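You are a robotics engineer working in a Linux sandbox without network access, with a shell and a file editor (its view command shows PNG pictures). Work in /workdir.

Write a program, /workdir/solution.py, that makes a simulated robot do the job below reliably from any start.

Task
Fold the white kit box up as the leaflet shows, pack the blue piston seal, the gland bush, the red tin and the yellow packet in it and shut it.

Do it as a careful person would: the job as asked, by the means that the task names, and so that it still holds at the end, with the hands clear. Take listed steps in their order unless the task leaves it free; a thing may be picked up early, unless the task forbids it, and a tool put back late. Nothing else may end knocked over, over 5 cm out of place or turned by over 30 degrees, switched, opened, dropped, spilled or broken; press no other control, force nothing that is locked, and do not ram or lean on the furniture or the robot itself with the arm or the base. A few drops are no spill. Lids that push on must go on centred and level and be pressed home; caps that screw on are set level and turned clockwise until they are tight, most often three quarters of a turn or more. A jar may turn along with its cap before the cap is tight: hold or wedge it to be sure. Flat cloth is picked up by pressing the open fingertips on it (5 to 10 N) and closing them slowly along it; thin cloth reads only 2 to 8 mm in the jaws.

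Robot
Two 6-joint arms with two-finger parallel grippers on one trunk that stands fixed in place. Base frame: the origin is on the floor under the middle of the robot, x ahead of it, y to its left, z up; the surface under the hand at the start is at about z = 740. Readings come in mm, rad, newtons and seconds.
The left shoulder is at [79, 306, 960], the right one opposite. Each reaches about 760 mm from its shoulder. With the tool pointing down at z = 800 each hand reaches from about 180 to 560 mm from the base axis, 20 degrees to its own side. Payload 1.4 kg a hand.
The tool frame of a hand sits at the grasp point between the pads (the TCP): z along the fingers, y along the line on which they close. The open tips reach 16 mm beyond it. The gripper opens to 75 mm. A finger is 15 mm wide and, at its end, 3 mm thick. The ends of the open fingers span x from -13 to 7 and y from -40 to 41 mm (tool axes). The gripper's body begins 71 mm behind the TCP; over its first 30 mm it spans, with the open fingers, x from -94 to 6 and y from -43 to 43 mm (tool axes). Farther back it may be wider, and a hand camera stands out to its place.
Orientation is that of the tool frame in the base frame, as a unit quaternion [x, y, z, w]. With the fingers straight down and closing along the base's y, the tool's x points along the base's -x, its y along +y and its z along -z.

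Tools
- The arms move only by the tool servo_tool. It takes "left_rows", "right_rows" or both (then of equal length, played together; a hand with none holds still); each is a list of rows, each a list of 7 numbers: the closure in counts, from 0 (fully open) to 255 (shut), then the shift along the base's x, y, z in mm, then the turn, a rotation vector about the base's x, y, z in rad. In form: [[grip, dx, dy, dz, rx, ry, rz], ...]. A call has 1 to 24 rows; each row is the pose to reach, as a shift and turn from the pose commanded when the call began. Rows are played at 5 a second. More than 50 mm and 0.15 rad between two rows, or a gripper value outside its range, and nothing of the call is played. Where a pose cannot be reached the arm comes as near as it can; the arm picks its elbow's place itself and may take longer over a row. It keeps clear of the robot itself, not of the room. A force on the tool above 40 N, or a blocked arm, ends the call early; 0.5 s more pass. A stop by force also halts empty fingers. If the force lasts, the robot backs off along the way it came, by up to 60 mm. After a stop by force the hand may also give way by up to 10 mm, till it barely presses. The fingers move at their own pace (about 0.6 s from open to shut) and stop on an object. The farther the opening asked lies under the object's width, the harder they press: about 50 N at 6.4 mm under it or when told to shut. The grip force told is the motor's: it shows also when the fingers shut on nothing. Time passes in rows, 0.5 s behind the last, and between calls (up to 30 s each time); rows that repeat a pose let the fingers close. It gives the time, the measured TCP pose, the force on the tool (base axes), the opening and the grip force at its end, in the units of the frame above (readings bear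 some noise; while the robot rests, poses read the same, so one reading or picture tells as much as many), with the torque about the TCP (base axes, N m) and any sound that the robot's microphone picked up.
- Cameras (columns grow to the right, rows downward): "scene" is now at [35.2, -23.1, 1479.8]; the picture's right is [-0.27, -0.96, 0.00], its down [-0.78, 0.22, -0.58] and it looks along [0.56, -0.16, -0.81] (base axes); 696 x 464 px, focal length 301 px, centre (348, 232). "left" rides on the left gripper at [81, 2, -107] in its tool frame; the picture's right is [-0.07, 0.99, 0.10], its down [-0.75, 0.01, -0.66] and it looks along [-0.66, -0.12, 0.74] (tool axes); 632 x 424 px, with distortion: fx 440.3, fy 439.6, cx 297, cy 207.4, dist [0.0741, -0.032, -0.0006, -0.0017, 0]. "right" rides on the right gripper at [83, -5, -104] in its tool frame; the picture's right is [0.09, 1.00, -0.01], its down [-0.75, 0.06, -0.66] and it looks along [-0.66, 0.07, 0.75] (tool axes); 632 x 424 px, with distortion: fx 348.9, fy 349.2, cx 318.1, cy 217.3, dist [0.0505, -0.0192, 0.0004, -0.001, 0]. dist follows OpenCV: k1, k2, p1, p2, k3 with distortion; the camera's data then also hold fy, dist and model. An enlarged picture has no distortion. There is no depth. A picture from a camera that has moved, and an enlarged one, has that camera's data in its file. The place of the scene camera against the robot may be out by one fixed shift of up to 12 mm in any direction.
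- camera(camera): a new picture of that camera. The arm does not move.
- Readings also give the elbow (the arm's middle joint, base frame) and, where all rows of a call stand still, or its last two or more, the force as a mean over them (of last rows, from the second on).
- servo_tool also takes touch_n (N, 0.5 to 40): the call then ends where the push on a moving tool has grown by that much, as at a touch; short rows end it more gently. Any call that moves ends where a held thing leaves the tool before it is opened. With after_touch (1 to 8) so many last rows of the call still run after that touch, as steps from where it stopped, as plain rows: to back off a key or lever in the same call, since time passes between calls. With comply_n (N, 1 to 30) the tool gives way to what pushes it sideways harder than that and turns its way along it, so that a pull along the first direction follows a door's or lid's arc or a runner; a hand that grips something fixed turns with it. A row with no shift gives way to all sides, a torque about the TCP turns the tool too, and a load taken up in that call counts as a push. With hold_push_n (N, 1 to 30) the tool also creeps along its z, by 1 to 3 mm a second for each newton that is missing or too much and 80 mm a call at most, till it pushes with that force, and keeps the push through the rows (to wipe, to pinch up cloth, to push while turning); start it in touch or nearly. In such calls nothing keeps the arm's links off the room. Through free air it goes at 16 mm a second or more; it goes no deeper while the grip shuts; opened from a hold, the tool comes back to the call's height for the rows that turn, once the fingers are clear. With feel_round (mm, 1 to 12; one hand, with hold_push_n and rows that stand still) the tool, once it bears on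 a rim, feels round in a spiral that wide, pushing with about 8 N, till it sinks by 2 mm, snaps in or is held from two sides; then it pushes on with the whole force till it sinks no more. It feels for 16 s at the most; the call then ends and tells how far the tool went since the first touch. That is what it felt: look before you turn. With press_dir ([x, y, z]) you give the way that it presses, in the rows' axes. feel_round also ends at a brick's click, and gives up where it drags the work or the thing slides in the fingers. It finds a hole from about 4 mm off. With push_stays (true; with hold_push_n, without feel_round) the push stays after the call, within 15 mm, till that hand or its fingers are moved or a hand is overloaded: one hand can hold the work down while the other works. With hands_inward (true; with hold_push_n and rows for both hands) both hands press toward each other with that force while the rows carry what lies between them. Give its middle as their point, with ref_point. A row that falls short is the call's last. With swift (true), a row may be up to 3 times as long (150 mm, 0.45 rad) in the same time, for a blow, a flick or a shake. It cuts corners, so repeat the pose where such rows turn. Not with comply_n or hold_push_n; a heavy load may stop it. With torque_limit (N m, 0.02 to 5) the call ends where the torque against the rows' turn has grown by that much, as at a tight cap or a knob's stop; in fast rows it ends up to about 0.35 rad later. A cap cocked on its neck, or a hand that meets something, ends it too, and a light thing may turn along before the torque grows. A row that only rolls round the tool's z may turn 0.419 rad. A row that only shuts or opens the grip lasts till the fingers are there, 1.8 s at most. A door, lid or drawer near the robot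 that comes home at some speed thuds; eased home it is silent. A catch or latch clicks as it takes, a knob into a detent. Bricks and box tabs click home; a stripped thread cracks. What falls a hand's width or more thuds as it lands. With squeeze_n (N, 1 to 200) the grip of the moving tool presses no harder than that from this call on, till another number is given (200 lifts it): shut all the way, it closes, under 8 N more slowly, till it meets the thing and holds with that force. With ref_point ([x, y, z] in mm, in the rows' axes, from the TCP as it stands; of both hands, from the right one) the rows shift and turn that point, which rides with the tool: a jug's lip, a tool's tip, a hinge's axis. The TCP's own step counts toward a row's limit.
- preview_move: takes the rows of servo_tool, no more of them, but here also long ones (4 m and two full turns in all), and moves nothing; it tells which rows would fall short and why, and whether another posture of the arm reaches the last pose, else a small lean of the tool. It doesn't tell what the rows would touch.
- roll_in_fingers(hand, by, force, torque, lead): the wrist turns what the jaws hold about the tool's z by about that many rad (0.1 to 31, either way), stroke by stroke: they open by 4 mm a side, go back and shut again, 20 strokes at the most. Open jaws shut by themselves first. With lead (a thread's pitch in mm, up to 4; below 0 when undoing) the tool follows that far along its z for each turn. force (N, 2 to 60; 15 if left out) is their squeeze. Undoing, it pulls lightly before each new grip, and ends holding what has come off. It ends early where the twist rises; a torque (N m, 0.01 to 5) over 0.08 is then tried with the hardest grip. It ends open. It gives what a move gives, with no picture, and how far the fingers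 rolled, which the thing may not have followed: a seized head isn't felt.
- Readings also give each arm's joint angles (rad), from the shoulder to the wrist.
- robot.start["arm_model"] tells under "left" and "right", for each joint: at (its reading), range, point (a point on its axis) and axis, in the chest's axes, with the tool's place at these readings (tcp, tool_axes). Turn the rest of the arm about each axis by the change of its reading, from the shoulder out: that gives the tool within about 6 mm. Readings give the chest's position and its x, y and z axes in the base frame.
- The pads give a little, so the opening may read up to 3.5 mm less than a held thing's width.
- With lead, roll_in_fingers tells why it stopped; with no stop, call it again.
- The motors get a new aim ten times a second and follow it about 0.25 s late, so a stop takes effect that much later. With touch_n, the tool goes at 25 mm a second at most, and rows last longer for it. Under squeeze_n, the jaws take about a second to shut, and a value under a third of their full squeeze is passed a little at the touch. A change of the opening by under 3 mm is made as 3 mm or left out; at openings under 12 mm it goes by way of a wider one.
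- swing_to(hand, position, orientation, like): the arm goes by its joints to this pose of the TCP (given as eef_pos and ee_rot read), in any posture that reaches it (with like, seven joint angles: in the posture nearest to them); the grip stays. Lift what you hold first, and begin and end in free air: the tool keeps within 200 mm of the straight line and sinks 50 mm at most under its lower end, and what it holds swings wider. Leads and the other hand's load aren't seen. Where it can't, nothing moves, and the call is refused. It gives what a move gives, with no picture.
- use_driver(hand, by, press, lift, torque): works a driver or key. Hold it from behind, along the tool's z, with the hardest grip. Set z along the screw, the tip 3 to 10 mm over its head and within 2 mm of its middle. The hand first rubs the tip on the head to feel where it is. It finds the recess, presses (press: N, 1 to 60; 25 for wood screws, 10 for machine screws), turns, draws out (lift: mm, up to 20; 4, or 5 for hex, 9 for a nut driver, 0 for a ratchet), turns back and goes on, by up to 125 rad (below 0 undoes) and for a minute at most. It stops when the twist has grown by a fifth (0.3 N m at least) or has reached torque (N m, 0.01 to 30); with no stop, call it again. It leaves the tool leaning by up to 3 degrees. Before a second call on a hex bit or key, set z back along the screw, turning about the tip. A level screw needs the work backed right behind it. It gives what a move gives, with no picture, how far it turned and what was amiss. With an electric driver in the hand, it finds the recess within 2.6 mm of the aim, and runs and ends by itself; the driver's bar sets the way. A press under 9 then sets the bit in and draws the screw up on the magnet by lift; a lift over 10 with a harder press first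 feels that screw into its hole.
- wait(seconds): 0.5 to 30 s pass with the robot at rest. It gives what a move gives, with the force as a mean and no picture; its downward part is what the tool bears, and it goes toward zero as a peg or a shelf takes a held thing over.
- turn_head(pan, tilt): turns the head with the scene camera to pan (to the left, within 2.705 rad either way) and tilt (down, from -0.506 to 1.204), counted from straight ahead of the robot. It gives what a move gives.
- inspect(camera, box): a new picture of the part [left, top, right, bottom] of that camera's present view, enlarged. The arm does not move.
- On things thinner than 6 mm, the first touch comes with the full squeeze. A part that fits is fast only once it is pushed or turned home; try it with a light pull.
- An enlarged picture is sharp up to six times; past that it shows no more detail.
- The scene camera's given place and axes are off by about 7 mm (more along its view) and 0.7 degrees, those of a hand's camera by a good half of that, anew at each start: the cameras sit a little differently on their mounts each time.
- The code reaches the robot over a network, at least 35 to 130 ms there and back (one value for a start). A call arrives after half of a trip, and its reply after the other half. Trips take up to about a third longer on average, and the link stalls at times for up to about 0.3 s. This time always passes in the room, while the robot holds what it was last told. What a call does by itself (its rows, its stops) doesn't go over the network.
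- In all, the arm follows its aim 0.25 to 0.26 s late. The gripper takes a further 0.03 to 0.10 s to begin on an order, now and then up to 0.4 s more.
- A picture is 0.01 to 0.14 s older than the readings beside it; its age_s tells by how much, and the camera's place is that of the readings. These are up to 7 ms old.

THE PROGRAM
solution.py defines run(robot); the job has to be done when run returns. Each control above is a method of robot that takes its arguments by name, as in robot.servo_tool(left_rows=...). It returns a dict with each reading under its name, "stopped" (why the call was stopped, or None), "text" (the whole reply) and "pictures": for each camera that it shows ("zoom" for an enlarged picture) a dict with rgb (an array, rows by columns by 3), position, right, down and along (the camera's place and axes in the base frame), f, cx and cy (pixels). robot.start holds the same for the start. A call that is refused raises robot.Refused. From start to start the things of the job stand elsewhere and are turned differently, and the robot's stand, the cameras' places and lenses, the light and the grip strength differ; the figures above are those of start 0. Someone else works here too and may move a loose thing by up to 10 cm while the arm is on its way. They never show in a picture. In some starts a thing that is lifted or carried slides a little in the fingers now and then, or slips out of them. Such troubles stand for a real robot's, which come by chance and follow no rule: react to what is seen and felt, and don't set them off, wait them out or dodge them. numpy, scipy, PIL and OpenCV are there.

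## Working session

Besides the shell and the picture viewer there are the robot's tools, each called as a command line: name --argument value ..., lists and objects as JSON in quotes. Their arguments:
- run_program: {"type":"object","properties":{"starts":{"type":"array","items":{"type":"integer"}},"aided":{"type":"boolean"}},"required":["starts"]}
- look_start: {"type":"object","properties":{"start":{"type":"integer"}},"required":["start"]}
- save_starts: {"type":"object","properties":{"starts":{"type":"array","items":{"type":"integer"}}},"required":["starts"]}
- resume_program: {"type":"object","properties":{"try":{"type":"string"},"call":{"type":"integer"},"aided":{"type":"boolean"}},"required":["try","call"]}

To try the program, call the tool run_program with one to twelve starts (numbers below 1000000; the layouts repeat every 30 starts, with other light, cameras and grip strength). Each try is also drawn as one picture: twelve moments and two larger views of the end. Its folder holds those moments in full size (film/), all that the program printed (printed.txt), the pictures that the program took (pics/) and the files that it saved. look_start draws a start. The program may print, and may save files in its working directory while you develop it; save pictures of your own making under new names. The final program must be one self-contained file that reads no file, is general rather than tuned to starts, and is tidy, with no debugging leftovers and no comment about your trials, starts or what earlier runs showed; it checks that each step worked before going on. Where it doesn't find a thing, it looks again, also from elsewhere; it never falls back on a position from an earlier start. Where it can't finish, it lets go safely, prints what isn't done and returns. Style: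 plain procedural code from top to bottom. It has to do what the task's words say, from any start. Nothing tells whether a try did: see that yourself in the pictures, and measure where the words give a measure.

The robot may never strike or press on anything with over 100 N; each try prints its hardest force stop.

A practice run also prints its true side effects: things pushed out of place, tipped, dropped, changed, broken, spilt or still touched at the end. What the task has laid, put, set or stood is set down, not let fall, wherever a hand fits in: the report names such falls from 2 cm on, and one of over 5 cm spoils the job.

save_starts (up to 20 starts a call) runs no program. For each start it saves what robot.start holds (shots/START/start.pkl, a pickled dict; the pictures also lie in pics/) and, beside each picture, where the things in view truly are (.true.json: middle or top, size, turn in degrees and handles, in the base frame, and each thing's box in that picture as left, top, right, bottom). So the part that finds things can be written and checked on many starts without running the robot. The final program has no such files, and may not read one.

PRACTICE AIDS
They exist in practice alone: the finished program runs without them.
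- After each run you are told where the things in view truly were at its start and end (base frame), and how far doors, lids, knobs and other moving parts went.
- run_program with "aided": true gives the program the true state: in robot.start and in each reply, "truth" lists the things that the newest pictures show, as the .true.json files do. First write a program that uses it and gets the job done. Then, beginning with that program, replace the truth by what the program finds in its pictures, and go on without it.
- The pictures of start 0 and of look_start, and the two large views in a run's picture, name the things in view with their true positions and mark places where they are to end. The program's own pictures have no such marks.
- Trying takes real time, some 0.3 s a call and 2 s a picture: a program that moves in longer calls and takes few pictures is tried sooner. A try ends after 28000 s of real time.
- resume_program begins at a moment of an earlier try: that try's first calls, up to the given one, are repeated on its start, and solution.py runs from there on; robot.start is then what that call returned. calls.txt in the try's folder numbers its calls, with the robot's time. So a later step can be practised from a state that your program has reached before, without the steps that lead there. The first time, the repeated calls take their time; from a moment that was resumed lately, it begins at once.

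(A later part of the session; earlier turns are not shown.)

```bash
cd /workdir && cat dev/parts/p5.py dev/parts/p6.py dev/parts/p7.py
```

```text
# ---------------------------------------------------------------- folding the tray

FRONT = ("front", "top", "inner")  # the panels of the double front wall


def hold(s, x, y, force, out=31, ahead=12, turn=25):
    """Pin the card to the table with shut fingertips."""
    R = tool([-s * sn(out), sn(ahead), -cs(out)], [s * sn(turn), -cs(turn), 0])
    go(s, *rise(s), *[(at(x, y, z), R, 0) for z in (75, 20, 10, 4)], (at(x, y, 4), R, 0, -force * Z), ramp=5)


def park(*hands):
    move({s: rise(s) + [(at(s * 190, -20, 100), tool(-Z, [s * .6, -1, 0]), 75)] for s in hands}, ramp=5)


def pin(s, x, y, force, **lean):
    """Hold the floor down, and see that the box has not been moved meanwhile."""
    for _ in range(3):
        if S.arm[s]["push"].any() and norm(aim(s)[0] - at(x, y, 4)) < 8:
            return
        if -s * (aim(-s)[0] - at(0, 0, 0)) @ along(1, 0, 0) < 100:
            park(-s)
        hold(s, x, y, force, **lean)
        look()


def lift_edge(s, crease, out, length, camera, inward, upward, top):
    """Break a crease: press a finger's pad against the panel's cut edge and wipe it upward."""
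    out, crease = along(*out), at(*crease)
    R = axes(-out * sn(15) - Z * cs(15), along(*camera))
    origin = crease - 10 * R[:, 1] * np.sign(R[:, 1] @ out)
    edge = origin + out * length
    path = rise(s) + [(edge + 12 * out + 75 * Z, R, 20)] if norm((aim(s)[0] - edge)[:2]) > 40 else []
    path += [(edge + 10 * out + z * Z, R, 20) for z in (20, 12, 6)] + [(edge + 7 * out, R)]
    path += [(edge + d * out, R, 20, -f * out - 3 * Z) for d, f in [(7, 0), (5, 0), (0, 2), (0, 4), (0, 6), (0, 8), (0, 8)]]
    path += [(edge, R, 20, -inward * out - 5 * Z)]
    for a in np.r_[0, 0:top + 1:4]:
        Q = rot(np.cross(out, Z) * rad(a))
        path.append((origin + Q @ out * length, R, 20, Q @ (upward * min(1, a / 11.5) * Z - inward * out)))
    tip, Q, push = *aim(-s), S.arm[-s]["push"]
    move({s: path, -s: [(tip, Q, None, push - (p[3] * [.4, .4, 0] if len(p) > 3 else 0)) for p in path]})
    move({s: [(path[-1][0] + 8 * out, R), (edge + 20 * out + (length * sn(top) + 8) * Z, R)],
          -s: [(tip, Q, None, push)]}, ramp=6)


def crank(s, crease, y, radius, fold, R, force):
    """Push a raised panel round its crease as far as it goes and press it flat, so that it springs back upright."""
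    def arc(a, f, way):
        push = f * along(-s * sn(way), 0, cs(way))
        return at(s * (crease + radius * cs(a) + 5 * sn(a)), y, 1 + radius * sn(a) - 5 * cs(a)) + .3 * push, R, 0, push

    needed = 2
    for _ in range(16):
        go(s, arc(fold + 18, needed, fold + 12), speed=6, ramp=4)
        push = push_now(s)
        x, _, z = (tip_now(s) - .3 * push - at(s * crease, y, 1)) @ spin(S.x[2])
        fold = deg(np.arctan2(z, s * x) + 5 / np.hypot(x, z)) % 360
        needed = np.clip(push @ along(-s * sn(fold), 0, cs(fold)), 0, 16)
        if fold > 150:
            break
    go(s, arc(fold + 10, needed + 3, fold + 15), *[arc(170, force, 180)] * 2, ramp=5)
    go(s, arc(fold, 0, 0), (arc(fold, 0, 0)[0] + along(s * 30, 0, 50), R), speed=15, ramp=8)


def lift_side(s, effort):
    pin(-s, -s * 15, 0, 28)
    lift_edge(s, (s * 86.5, 0, 0), (s, 0, 0), 44.5, (0, -1, 0), 16 + effort, 7.5 + effort / 2, 40)


def fold_side(s):
    pin(-s, -s * 15, 0, 28)
    R = tool([-s * sn(28), 0, -cs(28)])
    go(s, *[(at(s * x, 0, z), R, 0) for x, z in [(145, 30), (145, 12), (140, 4), (125, 4), (119, 11)]])
    crank(s, 86.5, 0, 34, 30, R, 25)
    park(s)


def fold_ear(s, end):
    """Sweep an ear in round its upright crease; end is -1 at the front and +1 at the back."""
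    path, radius = [], 43 + end
    for a in np.linspace(-68, 172, 16):
        lean = np.interp(a, [40, 130], [.36, 0])
        R = tool([-s * lean, sn(20), -cs(20)]) if end > 0 else \
            tool([-s * lean, 0, -1], [s * sn(np.interp(a, [-45, 40], [50, 35])), cs(35), 0])
        path.append((at(s * (90 - radius * sn(a)), end * (71 + radius * cs(a)), 14), R, 0,
                     (a > 0) * 1.5 * along(-s * cs(a), -end * sn(a), 0)))
    go(s, *rise(s), (path[0][0] + 60 * Z, path[0][1], 0))
    go(s, *path, speed=20)
    go(s, (path[-2][0], R), (path[-3][0] + 60 * Z, R), speed=20)


def fold_ears(s):
    """Fold in the ears of a side that still stand out, and push the side upright again."""
    pin(-s, -s * 33, -15, 16, turn=0)
    for end, name in [(-1, "front ear"), (1, "back ear")]:
        if angle((name, s)) < 74:
            fold_ear(s, end)
    R = tool([-s * sn(25), 0, -cs(25)])
    go(s, *rise(s), *[(at(s * x, 0, z), R, 0, along(-s * f, 0, 0)) for x, z, f in [
        (135, 75, 0), (135, 22, 0), (110, 25, 0), (90, 28, 2), (90, 28, 2), (110, 35, 0), (135, 75, 0)]], speed=25)


def lift_front(s):
    pin(-s, -s * 4, 28, 25, ahead=3)
    lift_edge(s, (s * 48, -74, 0), (0, -1, 0), 96, (s, 0, 0), 13, 3.5, 28)


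def raise_front(s):
    """Scoop up the inner wall, grip it and carry it up, which sets the front wall's crease."""
    def pose(front, lean):
        return (at(s * 25, -74 - 45 * cs(front) - 18 * sn(lean), 45 * sn(front) + 18 * cs(lean)),
                tool([-s * .4, sn(lean), -cs(lean)], [s, 0, 0]))

    pin(-s, -s * 4, 28, 25, ahead=3)
    tip, R = pose(0, 20)
    go(s, (at(s * 25, -152, 70), R, 60), (at(s * 25, -152, 17), R), (at(s * 25, -140, 17), R, 45),
       (tip, R, 20), (tip, R, 8), speed=20)
    go(s, *[(tip, R, 0)] * 2)
    go(s, *[(*pose(front, lean), 0, 5 * along(0, sn(front), cs(front)))
            for front, lean in [(20, 20), (40, 17), (60, 10), (88, 0), (88, 0)]], speed=6)
    tip = pose(60, 0)[0]
    go(s, pose(88, 0), (tip, pose(0, 10)[1], 30), (tip + 50 * Z, R), speed=15)


def roll_front(s):
    """Roll the inner wall over the ears with one finger and take the double wall loosely between the jaws."""
    def on_inner(folds, off):
        a = np.cumsum(folds)
        return -74 - cs(a) @ [45, 6.9, 33] - off * sn(a[2]), sn(a) @ [45, 6.9, 33] - off * cs(a[2])

    def pose(yz, opening, lean):
        R = tool([-s * .35, sn(lean), -cs(lean)], [s, 0, 0])
        return at(s * 45, *yz) + s * R[:, 1] * opening / 2, R, opening

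    pin(-s, -s * 4, 28, 25, ahead=3)
    start = _, top, inner = [angle(name) for name in FRONT]
    go(s, *rise(s, 110), pose((on_inner(start, 22)[0], 110), 0, 20),
       *[pose(on_inner(start, off), 0, 20) for off in (22, 15, 8)], speed=20)
    extra = 0 * Z
    for folds, off, opening, lean, push in [
            ((62, top + 3, inner), 6, 0, 20, (.7, 0)), ((76, top + 5, inner), 6, 0, 20, (.7, 0)),
            ((84, top + 10, inner + 3), 5, 0, 20, (1, -1)), ((90, top + 20, inner + 5), 4, 15, 18, (1, -2)),
            ((90, 70, 7), 3, 50, 14, (1, -3)), ((90, 88, 10), 2, 55, 10, (0, -5)), ((90, 100, 15), 2, 55, 8, (-1, -6)),
            ((90, 103, 28), 1, 45, 6, (-2, -7)), ((90, 100, 43), 0, 30, 4, (0, -7))]:
        tip, R, _ = pose(on_inner(folds, off), opening, lean)
        push = along(0, *push) + extra
        go(s, (tip + .4 * push, R, opening, push), speed=8)
        extra = extra + .5 * stiffness(s) @ along(*(aim(s)[0] - tip_now(s)) @ spin(S.x[2]) * [0, 1, 1])
        extra *= 3 / max(3, norm(extra))
    for opening in (22, 16, 11, 6):
        width = max(opening, 9.7)
        go(s, *[(*pose((width - 75.4, 11), width, 2)[:2], opening, -4 * Z)] * 2)


def latch_front(s):
    """Press on the wall's top with the other hand and pinch its foot till the tabs click."""
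    R, (tip, Q), before = tool([s * sn(22), sn(5), -cs(22)], [-s * sn(5), -cs(5), 0]), aim(s), S.clicks
    go(-s, *rise(-s), (at(-s * 60, -69, 70), R), (at(-s * 60, -69, 52), R), (at(-s * 60, -69, 47), R, 0, -24 * Z),
       speed=20, ramp=6)
    for squeeze, down in [(9, 10), (13, 14), (18, 20)]:
        if S.clicks < before + 2:
            go(s, *[(tip, Q, 0, -down * Z)] * 6, squeeze_n=squeeze)
    go(s, *[(tip, Q, 0, -6 * Z)] * 4, squeeze_n=5)
    go(s, *[(tip, Q, 40)] * 2, squeeze_n=200)
    park(-s)
    return S.clicks - before


# ---------------------------------------------------------------- folding the lid


def lid_frame(back, lid=0, wing=0, flap=0, s=1, tipped=0):
    """The motion, in the box frame, of the lid, a wing or the flap; the box may be tipped up on its front edge."""
    return about([0, -75, 0], [tipped, 0, 0]) @ about([0, 74, CARD], [back, 0, 0]) \
        @ about([0, 119.1, CARD], [lid, 0, 0]) @ about([s * 82.1, 0, CARD], [0, -s * wing, 0]) \
        @ about([0, 257.6, CARD], [flap, 0, 0])


def from_side(s, M, x, y, slant, opening, off=0, push=0, dip=0):
    """A waypoint with the jaws round a panel (moved by M) from its side."""
    R = M[:3, :3] @ rot(rad([0, -s * dip, 0])) @ axes([-s * cs(slant), -sn(slant), 0], [0, -1, 0])
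    return at(*apply(M, [s * x, y, CARD + off])), spin(S.x[2]) @ R, opening, push * along(*M[:3, 2])


def tip_box(s):
    """Take the box by its front wall, tip it up on that edge and draw it back till the lid is in reach."""
    def pose(tipped, up=0):
        M = about([0, -75, 0], [tipped, 0, 0])
        return at(*apply(M, [s * 45, -70.5, 18])) + up * Z, spin(S.x[2]) @ M[:3, :3] @ axes([-s * .35, 0, -1], [s, 0, 0])

    go(s, (*pose(0, 55), 30), pose(0), speed=20)
    go(s, *[(*pose(0), 0)] * 6, squeeze_n=20)
    lifted = pose(15, 6)
    S.x[:3] = S.lid_place
    go(s, lifted, pose(15, 6), pose(15), (*pose(15), 0, -3 * Z), speed=20)


def raise_lid(s):
    """Get a finger under the tipped box's wing, then lift the lid while the other hand pins the floor."""
    path = [from_side(s, lid_frame(-3, tipped=15), x, 195, -10, 50, 5, dip=20) for x in (150, 125, 92)]
    go(s, *rise(s, 110), (path[0][0] + 60 * Z, *path[0][1:]), *path, speed=25)
    go(s, from_side(s, lid_frame(0, tipped=15), 92, 195, -10, 20, 8, dip=15))
    tip, R = aim(-s)
    go(-s, *[(tip, R, 35)] * 3, (tip + 70 * Z, R), squeeze_n=200)
    hold(-s, -s * 32, -15, 20, 30, 13, 70)
    go(s, *[from_side(s, lid_frame(back), 92, 195, slant, 20, 8, push, dip) for back, slant, push, dip in [
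        (32, 10, 2.5, 16), (50, 20, 2.5, 10), (70, 25, 2, 4), (92, 28, 1.5, 0), (92, 28, 1.5, 0)]], speed=12)


def twist_wings(s):
    """Grip both wings and bend them up against each other."""
    def pose(k, back, wing, opening=0, x=100):
        return from_side(k, lid_frame(back, wing=wing, s=k), x, 195, 20, opening)

    go(s, from_side(s, lid_frame(62), 100, 195, 20, 20, 5), *[pose(s, 62, 0)] * 3, speed=15)
    path = [from_side(-s, lid_frame(62), x, 195, slant, 50, dip=dip) for x, slant, dip in [(160, 10, 22), (125, 14, 16), (100, 20, 0)]]
    go(-s, *rise(-s, 80), (at(-s * 170, 40, 130), path[0][1], 50), *path, *[pose(-s, 62, 0)] * 3, speed=25)
    move({k: [pose(k, 62 - wing / 8, wing) for wing in (15, 30, 45, 55)] for k in HAND})
    for bent in (s, -s):
        for steps in (np.linspace(0, 1, 6), np.linspace(1, 0, 6)):
            move({k: [pose(k, 55, 55 + u * (69 if k == bent else -24)) for u in steps] for k in HAND})
    move({k: [pose(k, 52, 58), *[pose(k, 52, 58, 25)] * 2, pose(k, 52, 58, 25, 150)] for k in HAND})


def twist_flap(s):
    pin(-s, -s * 32, -15, 20, out=30, ahead=13, turn=70)
    path = [from_side(s, lid_frame(angle("back")), x, 278, 0, 60, dip=25) for x in (140, 100, 45)]
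    go(s, (at(s * 160, 100, 190), path[0][1], 60), *path, speed=25)
    go(s, *[from_side(s, lid_frame(back), x, 278, slant, 24, 8, push, dip) for back, x, slant, push, dip in [
        (60, 45, 10, .5, 18), (75, 42, 25, .8, 8), (88, 40, 40, .8, 0), (90, 38, 48, .8, 0)]], speed=15)
    go(s, *[from_side(s, lid_frame(90), 38, 277, 48, 0)] * 3)
    go(s, *[from_side(s, lid_frame(90 - 42 * u, flap=125 * u), 38, 277, 48, 0) for u in np.linspace(0, 1, 9)])
    go(s, *[from_side(s, lid_frame(50, flap=flap), 38, y, 48, opening) for flap, y, opening in [
        (100, 277, 0), (75, 277, 0), (75, 277, 25), (75, 277, 25), (75, 325, 25)]])
    go(s, (aim(s)[0] + along(s * 120, -30, 0), aim(s)[1]), (at(s * 200, 60, 170), tool([-s * .5, 0, -1])))


def on_lid(s, back, off=2):
    return at(*apply(lid_frame(back), [s * 20, 180, CARD + off])), tool([-s * sn(28), sn(16), -cs(28)]), 0


def lay_lid(s):
    """Press the lid down on the table; the tray rocks up behind it."""
    back = angle("back")
    go(s, *rise(s, 150), (at(s * 100, 60, 170), *on_lid(s, 0)[1:]), on_lid(s, back, 70), on_lid(s, back, 25),
       *[on_lid(s, b) for b in np.linspace(back + 3, 0, 5)], (*on_lid(s, 0), -15 * Z), speed=15, ramp=5)


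def let_lid_up(s):
    back = angle("back")
    go(s, *[on_lid(s, b) for b in np.linspace(0, back + 3, 5)], on_lid(s, back, 70),
       (at(s * 160, 100, 170), on_lid(s, 0)[1]), speed=15, ramp=5)


def fold_wing(s):
    R = tool([-s * sn(32), sn(20), -cs(32)])
    go(s, *rise(s, 150), (at(s * 160, 160, 150), R, 0), *[(at(s * x, 200, z), R) for x, z in [(145, 30), (140, 16), (125, 16), (108, 16)]])
    crank(s, 82.1, 200, 26, 42, R, 15)
    go(s, (at(s * 160, 160, 120), R), (at(s * 170, 90, 110), tool([-s * .2, 0, -1], [s * .5, -1, 0]), 75))


def set_tray_down(s):
    def pose(rock, z=4):
        return at(*apply(about([0, 74, 0], [-rock, 0, 0]), [s * 20, 15, z])), R, 0

    R, rock = tool([-s * sn(20), 0, -cs(20)], [s * sn(30), -cs(30), 0]), S.x[ROCK]
    go(s, *rise(s, 150), (pose(rock)[0] + 110 * Z, R, 0), pose(rock, 20), speed=25)
    go(s, *[pose(a) for a in np.linspace(rock, 0, 5)], (*pose(0), -8 * Z), speed=6)


# ---------------------------------------------------------------- packing and shutting

# Where each part goes in the tray, and how the tool leans and is turned to get there.
SPOTS = {"yellow packet": (-37, 27, 15, 0), "blue piston seal": (35, 29, 15, 0),
         "gland bush": (-37, -30, 0, 22), "red tin": (36, -28, 0, 22)}


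def carry_in(name):
    """Take a part from the table and set it down in its corner of the tray."""
    x, y, lean, turn = SPOTS[name]
    s = hand_for(name)
    stand_back(-s)
    look_closely(s, name)
    if approach(s, name, S.parts[name], [lean], long_side(name), 100) is None:
        set_aside(name, work_room(S.x))
        look_closely(s, name)
    R, Q = approach(s, name, S.parts[name], [lean], long_side(name)), upright(S.x[2] + 90 + s * turn, lean)
    if R is None:
        raise Stuck(f"the {name} is out of reach")
    pick(s, name, R)
    go(s, *rise(s, 42), speed=20)
    travel(s, at(s * 185, -10, 48), Q, speed=30)
    check_grip(s, name)
    look()
    put(s, name, at(x, y, 11), upright(S.x[2] + 90 + s * turn, lean), 70)
    go(s, (at(s * 185, -10, 80), Q))


def shut_lid(s):
    """Swing the lid over with open jaws round its front corner, tuck the flap in and press it home."""
    def pose(back, lid, y, lean, opening, push=(0, 0), shift=(0, 0)):
        R = spin(S.x[2]) @ rot(rad([lean, 0, 0])) @ axes([-s * sn(36), 0, -cs(36)], [s, 0, 0])
        tip = apply(lid_frame(back, lid), [s * 20, y, 0]) + [0, *shift] - opening / 2 * np.array([0, cs(lean), sn(lean)])
        return at(*tip), R, opening, along(0, *push)

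    back, R = angle("back"), tool([s * sn(40), 0, -cs(40)], [s, -.45, 0])
    go(-s, *rise(-s, 120), (at(-s * 150, -70, 120), R, 0), *[(at(-s * 70, -70, z), R) for z in (90, 58, 47)],
       (at(-s * 70, -70, 47), R, 0, -14 * Z), speed=25)
    go(s, *rise(s, 190), pose(back, 0, 258, 15, 65, shift=(15, 60)), pose(back, 0, 258, 10, 65, shift=(15, -20)), speed=25)
    for step in [(55, 0, 258, 5, 65, (-.5, 0), (0, -20)), (75, 0, 258, 0, 65, (-.7, 0), (0, -20)),
                 (90, 3, 236, 0, 65, (-1, 0)), (90, 20, 236, 0, 65, (-1.5, -1.5)), (90, 40, 236, 0, 65, (-.5, -1.5)),
                 (90, 62, 236, 0, 65, (0, -1.3))]:
        go(s, pose(*step), speed=12)
    go(-s, aim(-s), (at(-s * 90, -70, 70), R), (at(-s * 170, -50, 110), R), speed=20, ramp=5)
    R = tool([s * sn(35), -.1, -cs(35)], [-s, 0, 0])
    stop = at(s * 20, 83, 32)
    go(-s, (at(-s * 160, 115, 110), R), (at(-s * 40, 115, 70), R), (at(s * 20, 110, 32), R), (stop, R), speed=25)
    for lid, y, lean, opening, push in [
            (62, 232, 0, 48, (0, -1.3)), (64, 220, 2, 48, (3, -1.3)), (66, 208, 4, 48, (8, -1.3)),
            (74, 208, 12, 48, (8, -2)), (81, 208, 19, 48, (8, -2.5)), (81, 212, 14, 48, (0, -2.5)), (83, 212, 0, 65, (0, -4))]:
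        move({s: [pose(90, lid, y, lean, opening, push)], -s: [(stop, R, 0, along(0, -push[0], 0))]}, speed=6)
    for force in (8, 16):
        move({s: [pose(90, 90, 212, -3, 65, (0, -force))] * 2, -s: [(stop, R, 0, along(0, -force / 3, 0))]}, speed=6)
    go(-s, (at(s * 20, 110, 32), R), (at(-s * 160, 115, 150), R))
    go(s, *rise(s, 130))
```

```bash
cd /workdir && cat dev/parts/p8.py dev/parts/p9.py; cat dev/full.py; cat dev/dv.py; cat dev/ed.py
```

```text
# ---------------------------------------------------------------- the steps of the leaflet


def let_go():
    """Set down what is held, open the jaws and lift both hands."""
    for s in HAND:
        try:
            tip, R = aim(s)
            if S.held.pop(s, None) and gap(s) > 20:
                tip = above(*tip[:2], 8)
                go(s, (tip, R), speed=12)
            go(s, *[(tip, R, min(75, gap(s) + 14))] * 3, (np.r_[tip[:2], max(tip[2], S.x[TABLE] + 90)], R),
               speed=15, ramp=6, squeeze_n=200)
            p, Q = S.arm[s]["command"]
            call("swing_to", hand=HAND[s], position=p.tolist(), orientation=Rotation.from_matrix(Q).as_quat().tolist())
        except (Stuck, S.robot.Refused) as trouble:
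            print("while letting go:", trouble)


def attempt(action, *arguments):
    """Do an action and tell whether it ran to its end; if not, let go, so that it can be tried again."""
    try:
        action(*arguments)
        return True
    except (Stuck, S.robot.Refused) as trouble:
        print(f"{action.__name__}: {trouble}")
        let_go()
        return False


def make_room():
    """Set aside what is in the way and slide the blank to where both hands can work on it."""
    for _ in range(20):
        strokes = route(S.place)
        if not attempt(advance_blank, strokes):
            clear_view(-1, 1)
            see_blank()
            find_parts(PARTS)
        elif not strokes:
            return
    raise Stuck("the blank does not slide to its place")


def put_side_up(s):
    side = "side", s
    for k in range(8):
        if angle(side) < 11:
            attempt(lift_side, s, min(k, 3))
            look((side, -2, 60), hands=[s])
        else:
            attempt(fold_side, s)
            look((side, 10, 130), (("front ear", s), -70, 30), (("back ear", s), -70, 30), hands=[s])
        if angle(side) > 74:
            return
    raise Stuck(f"the {HAND[s]} side does not stay up")


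def turn_ears_in(s):
    ears = ("front ear", s), ("back ear", s)
    for _ in range(4):
        attempt(fold_ears, s)
        look((("side", s), 55, 115), *[(ear, 0, 150) for ear in ears], hands=[s])
        if min(map(angle, ears)) > 74:
            return
    raise Stuck(f"the {HAND[s]} ears do not stay in")


def put_front_up(s):
    for _ in range(8):
        if sum(map(angle, FRONT)) < 12:
            attempt(lift_front, s)
            look(("top", -2, 45), hands=[s])
        else:
            attempt(raise_front, s)
            look(("front", 0, 80), ("top", 0, 50), hands=[s])
        if angle("front") > 28:
            return
    raise Stuck("the front wall does not stay up")


def lock_front(s):
    for _ in range(1):
        if attempt(roll_front, s):
            attempt(latch_front, s)
        go(s, *rise(s, 80), (at(s * 110, -70, 80), aim(s)[1]), speed=20)
        look(("front", 60, 120), ("top", 50, 120), ("inner", 60, 120), hands=HAND)
        if sum(map(angle, FRONT)) > 255:
            S.x[[FOLD[name] for name in FRONT]] = 89.5, 83, 97
            S.x[[FOLD[name, k] for name in ("side", "front ear") for k in HAND]] = 89.5
            return
    raise Stuck("the front wall's tabs do not click home")


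def put_lid_up(s):
    for _ in range(1):
        attempt(tip_box, -s) and attempt(raise_lid, s) and attempt(twist_wings, s)
        look(("back", 10, 60), (("wing", -1), 0, 100), (("wing", 1), 0, 100), hands=HAND)
        if min(angle(("wing", k)) for k in HAND) > 25:
            return
    raise Stuck("the lid does not come up")


def bend_flap(s):
    for _ in range(4):
        attempt(twist_flap, s)
        look(("back", 10, 60), ("flap", 0, 120), hands=[s])
        if angle("flap") > 50:
            return
    raise Stuck("the lid's flap does not stay bent")


def stand_wing_up(s):
    for _ in range(4):
        park(s)
        if attempt(lay_lid, -s):
            look(("floor", angle("back") - 15, angle("back") + 10))
            attempt(fold_wing, s)
            look((("wing", s), 30, 130), hands=[s])
            attempt(let_lid_up, -s)
        if angle(("wing", s)) > 80:
            return
    raise Stuck(f"the lid's {HAND[s]} wing does not stay up")


def fold_box():
    for s in (-1, 1):
        put_side_up(s)
    for s in (1, -1):
        turn_ears_in(s)
    put_front_up(-1)
    lock_front(-1)
    put_lid_up(1)
    bend_flap(1)
    for s in (-1, 1):
        stand_wing_up(s)
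    park(-1)
    set_tray_down(1)
    S.x[ROCK] = 0
    park(1)
    look(("back", 10, 60), hands=HAND)


def pack(name):
    for _ in range(5):
        if attempt(carry_in, name):
            return
        clear_view(-1, 1)
        look()
        find_parts([name])
    raise Stuck(f"the {name} cannot be brought into the box")


def shut_box(s):
    for _ in range(1):
        look(("back", 15, 60), hands=HAND)
        attempt(shut_lid, s)
        S.x[FOLD["flap"]] = 86
        move({k: rise(k, 130) + [(at(k * 150, -20, z), tool(-Z, [k, -1, 0]), 75) for z in (130, 50)] for k in HAND})
        look(("back", 60, 100), ("lid", 30, 105), hands=HAND)
        if angle("back") + angle("lid") > 174:
            return
    raise Stuck("the lid does not stay shut")

# ---------------------------------------------------------------- the job


def begin(robot):
    S.robot, S.reply, S.clicks = robot, robot.start, 0
    S.model = {s: arm_model(robot.start, s) for s in HAND}
    S.x, S.cov = np.zeros(len(SPREAD)), np.diag(SPREAD ** 2)
    S.x[2], S.x[TABLE] = -90, 740
    S.arm, S.mount, S.parts, S.held = {}, {}, {}, {}
    for s in HAND:
        p, R = read_pose(s)
        picture = robot.start["pictures"][HAND[s]]
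        S.arm[s] = dict(q=read_joints(s), lag=np.zeros(6), gap=75, push=0 * Z, command=(p, R))
        S.mount[s] = (picture["position"] - p) @ R, R.T @ picture_axes(picture)


def run(robot):
    begin(robot)
    left_to_do = ["fold the box", *[f"pack the {name}" for name in SPOTS], "shut the box"]
    try:
        survey()
        make_room()
        calibrate()
        fold_box()
        left_to_do.pop(0)
        for name in SPOTS:
            pack(name)
            left_to_do.pop(0)
        shut_box(-1)
        print("The box is folded, packed and shut.")
    except (Stuck, robot.Refused) as trouble:
        print(f"Gave up because {trouble}. Not done: {', '.join(left_to_do)}.")
        let_go()
    attempt(clear_view, -1, 1)
import sys; sys.path.insert(0,'/workdir/dev')
import sol,dv
from dv import *
def run(robot): main(robot,go)
def go():
    table_hooks(); fold_hooks(); sol.run(S.robot)
"""dev wrapper: logging, truth, state dumps"""
import sys,pickle,time,traceback,copy,os
import numpy as np
import sol
from sol import S
np.set_printoptions(precision=1,suppress=True,linewidth=220)
class D: n=0; T={}; fresh={}; views=[]; states={}; f=None; dry=False; last={}; pics=[]; hist=[]
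SH={'left side':('side',-1),'right side':('side',1),'left front ear':('front ear',-1),'right front ear':('front ear',1),'left back ear':('back ear',-1),'right back ear':('back ear',1),'front wall':'front','wall top':'top','inner wall':'inner','back wall':'back','lid':'lid','left lid wing':('wing',-1),'right lid wing':('wing',1),'lid flap':'flap'}
AB=dict(zip(SH,'L R LF RF LB RB F T I B Lid LW RW Fl'.split()))
def log(*a): print(*a,file=D.f,flush=True)
def truth(r):
    for t in r.get('truth',[]): k=t['name'].replace('white kit box','').strip(); D.T[k]=t; D.fresh[k]=D.n
def dump(): return pickle.dumps(({k:(light(v) if k=='overview' else v) for k,v in vars(S).items() if k!='robot'},D.T))
def light(v): return {k:x for k,x in v.items() if k!='channels' and not isinstance(k,tuple)}
class Rob:
    def __init__(s,r): s.r=r; s.start=r.start; s.Refused=getattr(r,'Refused',Exception)
    def __getattr__(s,name):
        def f(**k):
            D.n+=1; r=getattr(s.r,name)(**k); truth(r)
            if r['stopped']: log('STOP',D.n,r['stopped'][:110])
            if name not in('camera','inspect'):
                D.hist.append((D.n,[x.name for x in traceback.extract_stack() if x.filename.endswith(('sol.py','solution.py'))][1:-2],{a:b for a,b in r.items() if a not in('pictures','text')}))
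                for l in r['text'].split('\n'):
                    if l and not l.startswith(('stopped','t:','left_','right_','chest','head','left joints allow','stops so far','right joints allow')): log('NOTE',D.n,l[:160])
            return r
        return f
def tr():
    if '' not in D.T: return ''
    b=D.T['']; return '%s %s'%([int(round(x)) for x in b['centre'][:2]+[b['yaw'],b['tilt']]],' '.join('%s%d'%(a,round(D.T[k]['now'])) for k,a in AB.items() if k in D.T and abs(D.T[k]['now']-D.last.get(k,0))>1.5 and not D.last.update({k:D.T[k]['now']})))
def show(tag,hs=()):
    log(D.n,tag,'t%.0f'%S.reply['t'],tr(),*['| %s e%s F%s g%.0f'%(sol.HAND[s][0],((sol.tip_now(s)-sol.aim(s)[0])@sol.spin(S.x[2])).round().astype(int),(sol.push_now(s)@sol.spin(S.x[2])).round().astype(int),sol.gap(s)) for s in hs])
def hook(name,after=None,before=None):
    f=getattr(sol,name)
    def g(*a,**k):
        if before: before(*a,**k)
        r=f(*a,**k)
        if after: after(r,*a,**k)
        return r
    g.__name__=f.__name__; setattr(sol,name,g)
def keep(v,*a,**k):
    import cv2
    D.views.append(dict(light(v),rgb=cv2.imencode('.png',v['rgb'])[1],n=D.n,x=S.x.copy(),T=copy.deepcopy(D.T))); v['rec']=D.views[-1]
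def fitted(r,views,*a,**k):
    for v in views:
        if 'rec' in v: v['rec'].update(fit=r[0].copy(),share=r[2])
    D.share=r[2]
def mark(*a,**k):
    o=getattr(S,'overview',None)
    if o: o.pop('rec',0)
    D.states.setdefault(D.n,dump())
def main(robot,go,state=None):
    D.f=open('log.txt','w'); t=time.time(); R=Rob(robot)
    hook('take',keep); hook('refine',fitted)
    if state:
        D.n=state[1]; s,D.T=pickle.loads(pickle.load(open(f'/workdir/runs/{state[0]}/states.pkl','rb'))[state[1]]); vars(S).update(s); S.robot=R
    else: sol.begin(R)
    truth(robot.start)
    try: go()
    except sol.Stuck as e: log('STUCK',e,[x.name for x in traceback.extract_tb(e.__traceback__) if x.name!='g'][2:])
    except Exception: log(traceback.format_exc())
    finally:
        mark(); show('end real%.0f'%(time.time()-t))
        for k in ('views','states','hist'): pickle.dump(getattr(D,k),open(k+'.pkl','wb'))
def load(run,start='*'):
    import glob,cv2
    d=glob.glob('/workdir/runs/%03d_start%s'%(run,start))[0]
    st=pickle.load(open(d+'/states.pkl','rb')); s,D.T=pickle.loads(st[max(st)]); vars(S).update(s); V=pickle.load(open(d+'/views.pkl','rb'))
    for v in V: v['rgb']=cv2.imdecode(v['rgb'],1)
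    D.dir=d; D.states=st
    return V
def draw(v,x=None):
    import cv2
    x=v.get('fit',v['x']) if x is None else x; im=v['rgb'].copy(); eye,R=sol.camera_pose(v,x); k,P,n,c=sol.visible_edges(v,x,eye,R)
    for u,cr in zip(sol.project(v,eye,R,P),sol.EDGES[k,5]): cv2.circle(im,(int(u[0]+.5),int(u[1]+.5)),1,(0,0,255) if cr else (255,0,0),-1)
    return im
def tp(name):
    t=D.T.get(name); return np.array(t['centre'][:2]+[t['yaw']]) if t else np.zeros(3)
def gauge():
    b=D.T.get(''); return S.x[:4]-(b['centre'][:2]+[b['yaw'],b['foot_top_z'][0]]) if b else S.x[:4]
def table_hooks():
    hook('steady',lambda r,v:None if r else log(D.n,'unsteady',v['side'],'%.2f'%D.share))
    hook('see_blank',lambda r:log(D.n,'blank %.2f'%D.share,S.x[:3]))
    hook('find_parts',lambda r,n:log(D.n,'place',S.place,[(k[0],(S.parts[k][:2]-tp(k)[:2]).round().tolist(),round(S.parts[k][-1],1).item()) for k in n]))
    hook('look_closely',lambda r,s,k:log(D.n,'close',k[0],S.parts[k][:2]-D.p[:2],S.parts[k][2:].round(2).tolist()),lambda s,k:setattr(D,'p',S.parts[k].copy()))
    hook('pick',lambda r,s,*a:show('pick',[s]))
    hook('put',lambda r,s,k,*a:log(D.n,'put',S.parts[k],tp(k)))
    hook('slide',lambda r,g,e:log(D.n,'slide',e and e[1],g[-1]))
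    for n in ('make_room','calibrate'): hook(n,lambda r,n=n:(mark(),log(D.n,n,'t%.0f'%S.reply['t'],gauge())))
def look_after(r,*ch,**k):
    out=[]; bad=False; names=[c[0] for c in ch]
    for t,nm in SH.items():
        e=sol.angle(nm)
        if t in D.T and D.n-D.fresh.get(t,0)<3:
            v=D.T[t]['now']
            if nm in names or abs(e-v)>6: out.append('%s%d/%d'%(AB[t],round(e),round(v)))
            if D.fix and abs(e-v)>12: S.x[sol.FOLD[nm]]=v; out[-1]+='!'
        elif nm in names: out.append('%s%d/?'%(AB[t],round(e)))
    log(D.n,'look t%.0f %.2f'%(S.reply['t'],D.share),gauge()[:3],*out,*(['rock%d/%d'%(S.x[4],D.T['']['tilt'])] if S.x[4] or D.T.get('',{}).get('tilt') else [])); mark()
D.fix=False
def fold_hooks():
    hook('look',look_after); sol.print=lambda *a:log('PRINT',*a)
    for n in ('roll_front','tip_box','raise_lid','twist_wings','twist_flap','shut_lid'): hook(n,lambda r,s,*a,n=n:show(n,[s]))
D.looks=[]
_fh=fold_hooks
def fold_hooks():
    _fh(); hook('look',None,lambda *a,**k:(D.looks.append((D.n,a,k,S.x.copy())),pickle.dump(D.looks,open('looks.pkl','wb'))))
import glob,re
def files(): return sorted(glob.glob('/workdir/dev/parts/p*.py'))
def sub(a,b):
    hit=[f for f in files() if a in open(f).read()]
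    assert len(hit)==1 and open(hit[0]).read().count(a)==1,('not unique',a,hit)
    s=open(hit[0]).read(); open(hit[0],'w').write(s.replace(a,b)); build()
def put(text,after=None):
    """replace the def of the same name (or the def named in after with itself + text); text '' with after deletes"""
    text=text.strip('\n'); name=after or re.match(r'def (\w+)',text).group(1)
    for f in files():
        s=open(f).read(); m=re.search(r'^def %s\(.*?(?=\n\n\n|\n*\Z)'%name,s,re.S|re.M)
        if m:
            new=s[:m.start()-3]+s[m.end():] if not text else s[:m.end()]+'\n\n\n'+text+s[m.end():] if after else s[:m.start()]+text+s[m.end():]
            open(f,'w').write(new); return build()
    raise KeyError(name)
def build(): exec(open('/workdir/dev/build.py').read())
if __name__=='__main__':
    import sys; s=open('/workdir/dev/sol.py').read()
    for n in sys.argv[1:]: print(re.search(r'^def %s\(.*?(?=\n\n\n|\n*\Z)'%n,s,re.S|re.M).group(0))
```

```bash
cd /workdir && ls runs | tail -30 && cat dev/lg.py dev/hh.py dev/rl.py && cat solution.py && python3 dev/lg.py 67 24 18
```

```text
059_start16
060_start16
061_start11
061_start18
061_start19
061_start21
061_start29
061_start6
062_start19
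062_start24
062_start4
063_start24
063_start5
064_start5
065_start0
065_start14
065_start16
065_start18
065_start24
065_start6
066_start0
067_start0
067_start14
067_start18
067_start24
067_start4
067_start6
068_start24
069_start24
070_start24
"""compact logs: lg.py run [starts] ; one line a start, anomalies only"""
import sys,glob,re
run=int(sys.argv[1]); ds=[f'/workdir/runs/{run:03d}_start{n}' for n in sys.argv[2:]] or sorted(glob.glob(f'/workdir/runs/{run:03d}_start*'))
for d in ds:
    o=[]
    for l in open(d+'/log.txt').read().split('\n'):
        w=l.split()
        if not w: continue
        sq=lambda t:re.sub(r'\[ ','[',re.sub(r'\s+',' ',re.sub(r'(\d)\.\d?(?=[ \]])',r'\1',t)))
        if w[0]=='STOP' and 'left the tool' in l: o.append(w[1]+'lt')
        elif 'click' in l and w[0]=='NOTE': o.append('click'*l.count('click'))
        elif len(w)>1 and w[1]=='look':
            rest=l.split(']',1)[1].split(); rest=[re.sub(r'(-?\d+)/(-?\d+)',lambda m:m.group(2) if abs(int(m.group(1))-int(m.group(2)))<7 else m.group(0),x) for x in rest]
            if rest: o.append(w[0]+':'+' '.join(rest)+(' '+w[3] if float(w[3])<.58 else ''))
        elif len(w)>1 and w[1] in('close','put','calibrate','make_room'): pass
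        elif len(w)>1 and w[1]=='pick': o.append('pick'+w[-1])
        elif len(w)>1 and w[1]=='blank': o.append(sq('='+l[l.index('['):]))
        elif len(w)>1 and w[1] in('slide','place'): o.append(sq(l[l.index(' ')+1:l.index(']')+1]).replace('slide None','D').replace('slide','T'))
        elif len(w)>1 and w[1] in('roll_front','tip_box','raise_lid','twist_wings','twist_flap','shut_lid','end'): o.append(re.sub(r' (L|R|LF|RF|LB|RB)(8[6-9]|9[0-2])\b','',sq(l.split('|')[0])).replace(',','').strip())
        else: o.append('\n  '+l[:150]+'\n ')
    print('==',d.split('_')[-1],'; '.join(o))
"""hh.py run start a b : readings of calls a..b in box frame (or base with -b)"""
import sys,pickle; sys.path.insert(0,'/workdir/dev')
import dv,sol,numpy as np
from sol import *
a=sys.argv[1:]; dv.load(int(a[0]),a[1]); lo,hi=int(a[2]),int(a[3])
ks=[k for k in dv.D.states if k<=lo]
if ks: vars(S).update(pickle.loads(dv.D.states[max(ks)])[0])
for n,st,r in pickle.load(open(dv.D.dir+'/hist.pkl','rb')):
    dv.truth(r); t=dv.tr()
    if lo<=n<=hi:
        S.reply=r; o=[]
        for s in HAND:
            if '-'+HAND[-s][0] in a: continue
            tip,R,_=true_pose(s,read_joints(s)); F=np.array(r[HAND[s]+'_wrist_force'])
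            if '-b' in a: tip=tip-S.x[3]*Z
            else: tip=(tip-at(0,0,0))@spin(S.x[2]); F=F@spin(S.x[2])
            o.append('%s%s F%s g%.0f'%(HAND[s][0],tip.round().astype(int),F.round().astype(int),gap(s))+(' h%.0f ty%.1f'%(bearing_of(-R[:,0]),deg(R[2,1])) if '-b' in a else '')+(' q%s'%deg(read_joints(s)).round().astype(int) if '-q' in a else ''))
        print(n,[x for x in st if x not in('go','move','attempt')][-1:][0] if st else '',*o,t)
"""replay looks: rl.py run start [n,..]"""
import sys,pickle,time; sys.path.insert(0,'/workdir/dev')
import dv,sol,numpy as np
from dv import D,S
from mont import mont
def replay(run,start,only=None,edit=None,quiet=False):
    V={v['n']:v for v in dv.load(run,start)}; ims=[]
    for n,a,k,x in pickle.load(open(D.dir+'/looks.pkl','rb')):
        if only and not any(0<o-n<=1+len(k.get('hands',[])) for o in only): continue
        S.x=x.copy(); q=[V[n+1+i] for i in range(1+len(k.get('hands',[]))) if n+1+i in V]; vs=list(q)
        if edit: a,k=edit(n,a,k)
        def take(*b):
            if not q: raise sol.Stuck()
            return q.pop(0)
        sol.take=take; sol.let_go=take; t=time.time(); D.T=vs[-1]['T']; ok=''
        try: sol.look(*a,**k)
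        except sol.Stuck: S.x=D.fit; ok='FAIL'
        out=['%s%d/%d'%(dv.AB[t],round(sol.angle(nm)),round(D.T[t]['now'])) for t,nm in dv.SH.items() if t in D.T and nm in[c[0] for c in a] and (not quiet or abs(sol.angle(nm)-D.T[t]['now'])>7)]
        if out or ok or not quiet: print(start,vs[-1]['n'],ok,'%.2f'%D.share,dv.gauge()[:3],*out,*(['rock%d'%S.x[4]] if S.x[4] else []),end=' ; ')
        ims+=[dv.draw(v,S.x) for v in vs]
    print()
    if only: mont(ims,3,s=.8)
dv.hook('refine',lambda r,*a,**k:(setattr(D,'share',r[2]),setattr(D,'fit',r[0])))
if __name__=='__main__':
    a=sys.argv[1:]; replay(int(a[0]),a[1],[int(x) for x in a[2].split(',')] if len(a)>2 else None)
import sys; sys.path.insert(0,'/workdir/dev')
import sol,dv
from dv import *
from sol import above,placed,upright,bearing_of,shoulder,Z,rise,travel,unit,along,at,axes,sn,cs,aim,move,rot,rad,deg
def run(robot): main(robot,go,('067_start24',146))
def go():
    s=-1; out,crease=along(s,0,0),at(s*86.5,0,0); length=44.5
    tip, Q, push = *aim(-s), S.arm[-s]["push"]
    def step(*path):
        move({s: list(path), -s: [(tip, Q, None, push - (p[3] * [.4, .4, 0] if len(p) > 3 else 0)) for p in path]})
    for tilt,side,twist in [(15,0,0),(8,0,0),(3,0,0),(-3,0,0),(24,0,0),(8,8,0),(8,-8,0),(8,0,15),(8,0,-15)]:
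        R = axes(-out * sn(tilt) - Z * cs(tilt)+along(0,sn(side),0), along(sn(twist),-cs(twist),0))
        origin = crease - 10 * R[:, 1] * np.sign(R[:, 1] @ out); edge = origin + out * length
        step((edge+14*out+30*Z,R,20),*[(edge + 10 * out + z * Z, R, 20) for z in (20, 12, 6)],(edge + 7 * out, R),*[(edge + d * out, R, 20, -f * out - 3 * Z) for d, f in [(7, 0), (5,0),(0, 2), (0, 4),(0,6), (0, 8),(0,8)]])
        o=[]
        for up in (-4,2,4,5,6,7,8,9,10,11,12,13): 
            step((edge, R, 20, -8*out+up*Z)); d=sol.tip_now(s)-edge; L=D.T['left side']['now']
            if d@out<-25: o.append('slip %.1f'%L); break
            o.append('%.1f(%.1f)'%(L,d[2]-44.5*sn(L)))
            if L>11: step((edge,R,20,-8*out),(edge+10*out,R)); break
        log(tilt,side,twist,*o)
== start24 =[449 139 -71]; place [452 30 -90]; pickg39; pickg42; D [477 82 -71]; =[489 73 -68]; T -90 [477 137 -90 ]; =[471 147 -85]; pickg42; T -90 [470 161 -90 ]; =[469 163 -88]; D [452 30 -88]; =[447 33 -85]; D [487 33 -85]; =[499 32 -84]; T -90 [498 48 -90 ]; =[498 52 -88]; D [452 30 -88]; =[442 33 -88]; 151:L0; 156:L0; 161:L2; 166:L6; 171:L44; 187:L86 LF-35 LB-35; 195:R0; 200:R2; 205:R44; 223:R90 RF-38 RB-38; 236:R90 RF90 RB90; 250:L86 LF90 LB90; 266:T0/?; 283:T1/?; 300:T13/?; 318:F16/? T25/?; 321:T25/18; 336:F41/? T33/?; 339:T33/18 I6; 353lt; 355 roll_front t643 [441 34 -90 0] F90 T71 I109; clickclick; 374:F90/? T100/? I88/?; 378 tip_box t688 [345 20 -90 14] T86 I95; 385 raise_lid t705 [349 22 -90 0] B89 Lid10 RW4; 394 twist_wings t732 [346 16 -89 0] B37 Lid0 LW55 RW56; 397:B37 LW55 RW56; 406 twist_flap t761 [346 16 -89 0] B38 Lid4 Fl62; 408:B38 Fl64/? 0.56; 424:rock33 0.51; 
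  PRINT Gave up because the box is not to be seen. Not done: fold the box, pack the yellow packet, pack the blue piston seal, pack the gland bush, pack 
 ; 459 end real1000 t840 [338 13 -97 0] B32 Lid-1
== start18 =[416 -159 -111]; place [420 -130 -102]; pickg39; T 210 [432 -142 -102 ]; =[434 -143 -105 ]; D [420 -130 -105]; =[414 -120 -104]; 73:L0; 78:L1; 83:L34; 102:L88 LF-37 LB-37; 110:R3; 115:R43; 132:R90 RF-40 RB-40; 145:R87 RF90 RB90; 159:L89 LF1/90 LB89; 167:L89 LF94 LB89; 175:T-8/0 0.54; 179:T0 0.54; 183:T0; 187:T0; 191:T0; 195:T0; 199:T0; 203:T0 0.57; 
  PRINT Gave up because the front wall does not stay up. Not done: fold the box, pack the yellow packet, pack the blue piston seal, pack the gland bush,
 ; 209 end real457 t354 [421 -117 -107 0] LF94
```

View /workdir/start0/pics/000_scene.png

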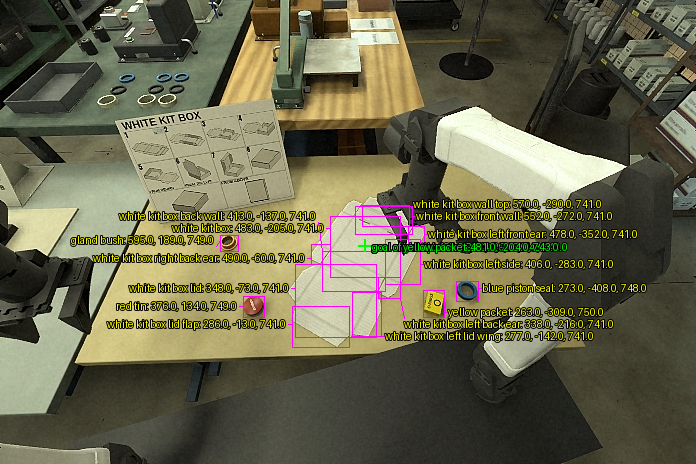

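```bash
cd /workdir && cat runs/068_start24/log.txt | cut -c1-220 | head -30; echo; cat runs/069_start24/log.txt | cut -c1-220| head -30; echo; cat runs/070_start24/log.txt | cut -c1-220
```

```text
[0. 0. 0.] [-8.2 -6.3 -2.1] z [14.8 -1. ] x [-0.1] F [-3.  -2.1  3.9] L 0.0 [ 0.  -0.   0.8  0.2 -0.2 -0.1]
[ 0.  0. -3.] [-8.5 -6.3 -2.3] z [14.5 -1.1] x [0.1] F [-0.4 -1.   2.9] L 0.0 [0.  0.2 0.5 0.6 0.  0.1]
[ 2.  0. -3.] [-0.5 -2.9 -2. ] z [14.8 -0.7] x [0.] F [-2.6 -1.3  2.7] L 0.0 [-0.1  0.3  0.   0.3 -0.2 -0. ]
[ 4.  0. -3.] [ 3.8 -2.4 -1.9] z [15.3 -0.4] x [-0.] F [-3.4 -2.8  1.4] L -0.0 [ 0.3  0.3  0.2 -0.3 -0.6  0.4]
[ 8.  0. -3.] [ 5.5 -2.2 -1.6] z [15.5 -0.4] x [0.1] F [-8.1 -4.2  2.8] L -0.0 [ 0.5  0.3  0.1 -0.3 -0.8  0.6]
[16.  0. -5.] [ 8.5 -1.5 -1. ] z [15.8 -0.3] x [0.1] F [-13.1  -0.1   2.7] L 0.0 [ 0.7  0.4 -0.1 -0.5 -1.   0.9]
[16.  0. -2.] [ 8.6 -1.3 -0.7] z [16.  -0.3] x [0.1] F [-13.8  -1.4   1.5] L 0.0 [ 0.7  0.4 -0.2 -0.4 -1.2  0.9]
[16.  0.  0.] [ 8.7 -1.3  0.4] z [16.  -0.3] x [0.1] F [-14.4  -3.    0.4] L 0.9 [ 0.7  0.2 -0.2 -0.3 -1.2  0.9]
[16.  0.  2.] [ 9.  -1.1  0.7] z [16.1 -0.3] x [0.1] F [-13.8  -1.1  -0.6] L 0.9 [ 0.6  0.2 -0.3 -0.2 -1.3  0.9]
[16.  0.  3.] [ 9.1 -1.1  1.4] z [16.1 -0.4] x [0.1] F [-14.4  -0.7   0. ] L 1.9 [ 0.6  0.3 -0.5  0.1 -1.3  0.9]
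[16.  0.  4.] [ 9.3 -0.5  2.3] z [16.1 -0.3] x [0.1] F [-14.2   2.7  -1.2] L 2.5 [ 0.7  0.1 -0.5  0.1 -1.3  0.9]
[16.  0.  5.] [ 9.3 -0.6  2.4] z [16.1 -0.4] x [0.1] F [-14.6   1.   -0.9] L 2.5 [ 0.7  0.2 -0.7  0.3 -1.3  0.9]
[16.  0.  6.] [ 9.4 -0.6  2.4] z [16.2 -0.4] x [0.1] F [-15.7   0.4  -1.4] L 2.5 [ 0.6  0.2 -0.7  0.3 -1.4  0.9]
[16.  0.  7.] [ 9.3 -0.2  3.2] z [16.2 -0.3] x [0.1] F [-16.1   0.   -1.2] L 3.1 [ 0.6  0.1 -0.6  0.3 -1.4  0.9]
[16.  0.  8.] [ 9.4 -0.6  5. ] z [16.2 -0.5] x [0.1] F [-13.   -0.8  -1.8] L 5.8 [ 0.6 -0.  -0.9  0.9 -1.4  0.8]
[16.  0.  9.] [10.2  0.1  8.4] z [16.4 -0.4] x [0.3] F [-13.6   2.5  -2.7] L 9.5 [ 0.6 -0.4 -1.   1.2 -1.6  1.1]
[16.  0. 10.] [10.5 -0.   9.7] z [16.6 -0.4] x [0.3] F [-16.7   0.9  -2.3] L 11.7 [ 0.5 -0.6 -1.   1.3 -1.9  1.1]
163 end real25 t256 [440, 30, -89, 0] L12

[0. 0. 0.] [-7.1 -4.8 -1.2] z [14.8 -0.7] x [0.3] F [-1.8 -0.7  0.8] L 0.0 [ 0.1 -0.1  0.6  0.1 -0.1  0.4]
[ 8.  0. -3.] [ 5.6 -2.3 -1.4] z [15.8 -0.4] x [0.1] F [-7.3 -3.7  2.5] L 0.0 [ 0.3  0.3  0.2 -0.5 -1.1  0.5]
[16.  0. -5.] [ 8.5 -1.7 -1.2] z [16.2 -0.2] x [0.2] F [-13.6  -0.6   2.9] L 0.0 [ 0.6  0.2  0.3 -0.9 -1.4  0.9]
[16.  0.  0.] [ 8.8 -1.6 -0.3] z [16.3 -0.2] x [0.2] F [-15.1  -3.2  -0.2] L 0.0 [ 0.5  0.1  0.2 -0.8 -1.5  0.9]
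[16.  0.  4.] [ 9.2 -1.3  1.4] z [16.3 -0.3] x [0.2] F [-14.6  -1.4   0.2] L 1.6 [ 0.6  0.1 -0.1 -0.3 -1.5  1. ]
[16.  0.  7.] [ 9.4 -0.6  4.2] z [16.3 -0.2] x [0.4] F [-15.2   0.4  -1.4] L 4.3 [ 0.6 -0.3 -0.2  0.  -1.5  1.1]
[16.  0.  9.] [ 9.8 -0.6  6.9] z [16.4 -0.6] x [0.2] F [-15.8  -2.2  -2.6] L 8.1 [ 0.6 -0.2 -1.1  1.3 -1.7  0.9]
[16.  0. 10.] [93.3  1.8 47.7] z [32.3 -0.2] x [-3.] F [ 0.7 -1.6 -0.8] L 0.0 [  4.9  -2.2  -1.9  -5.  -17.7   4.6]
154 end real14 t250 [440, 30, -89, 0] 

15 0 0 -0.0(-1.8) 0.1(-0.6) 0.8(-0.3) 2.6(-0.4) 3.7(-0.0) 4.6(0.3) 5.7(0.1) 8.0(0.6) slip 0.0
8 0 0 -0.0(-2.1) 1.8(-1.2) 2.2(-0.8) 3.0(-0.9) 5.9(-0.9) 5.9(-0.7) 6.0(-0.4) 7.2(-0.4) 10.1(-0.5) 11.8(0.2)
3 0 0 -0.0(-0.8) 1.4(-0.0) slip 0.6
-3 0 0 slip -0.0
24 0 0 0.0(-1.2) 0.0(-0.1) 0.0(0.3) 0.1(0.5) 1.0(0.8) 1.6(0.7) 4.4(0.9) 6.3(1.0) 8.3(1.3) slip -0.0
8 8 0 -0.0(-0.9) 1.6(-0.1) 1.9(0.2) 1.9(0.3) 2.3(0.4) 2.4(0.4) 3.0(0.4) 5.4(0.8) 6.5(0.8) 8.0(0.9) slip -0.0
8 -8 0 -0.0(-1.5) 0.0(-0.2) 0.0(0.1) 1.1(0.2) 4.5(-0.0) 4.7(0.2) 7.7(0.2) 9.1(0.5) 10.9(0.8) slip 0.0
8 0 15 0.1(-2.0) 0.7(-0.8) 0.7(-0.6) 0.8(-0.5) 1.1(-0.7) 2.9(-0.4) 5.8(-0.4) 8.8(-0.3) slip -0.0
8 0 -15 -0.0(-2.0) 1.2(-1.1) 2.5(-0.9) 2.5(-0.7) 2.5(-0.6) 4.7(-0.1) 5.1(-0.4) 8.5(-0.4) slip -0.0
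228 end real130 t336 [440, 30, -89, 0] 
```

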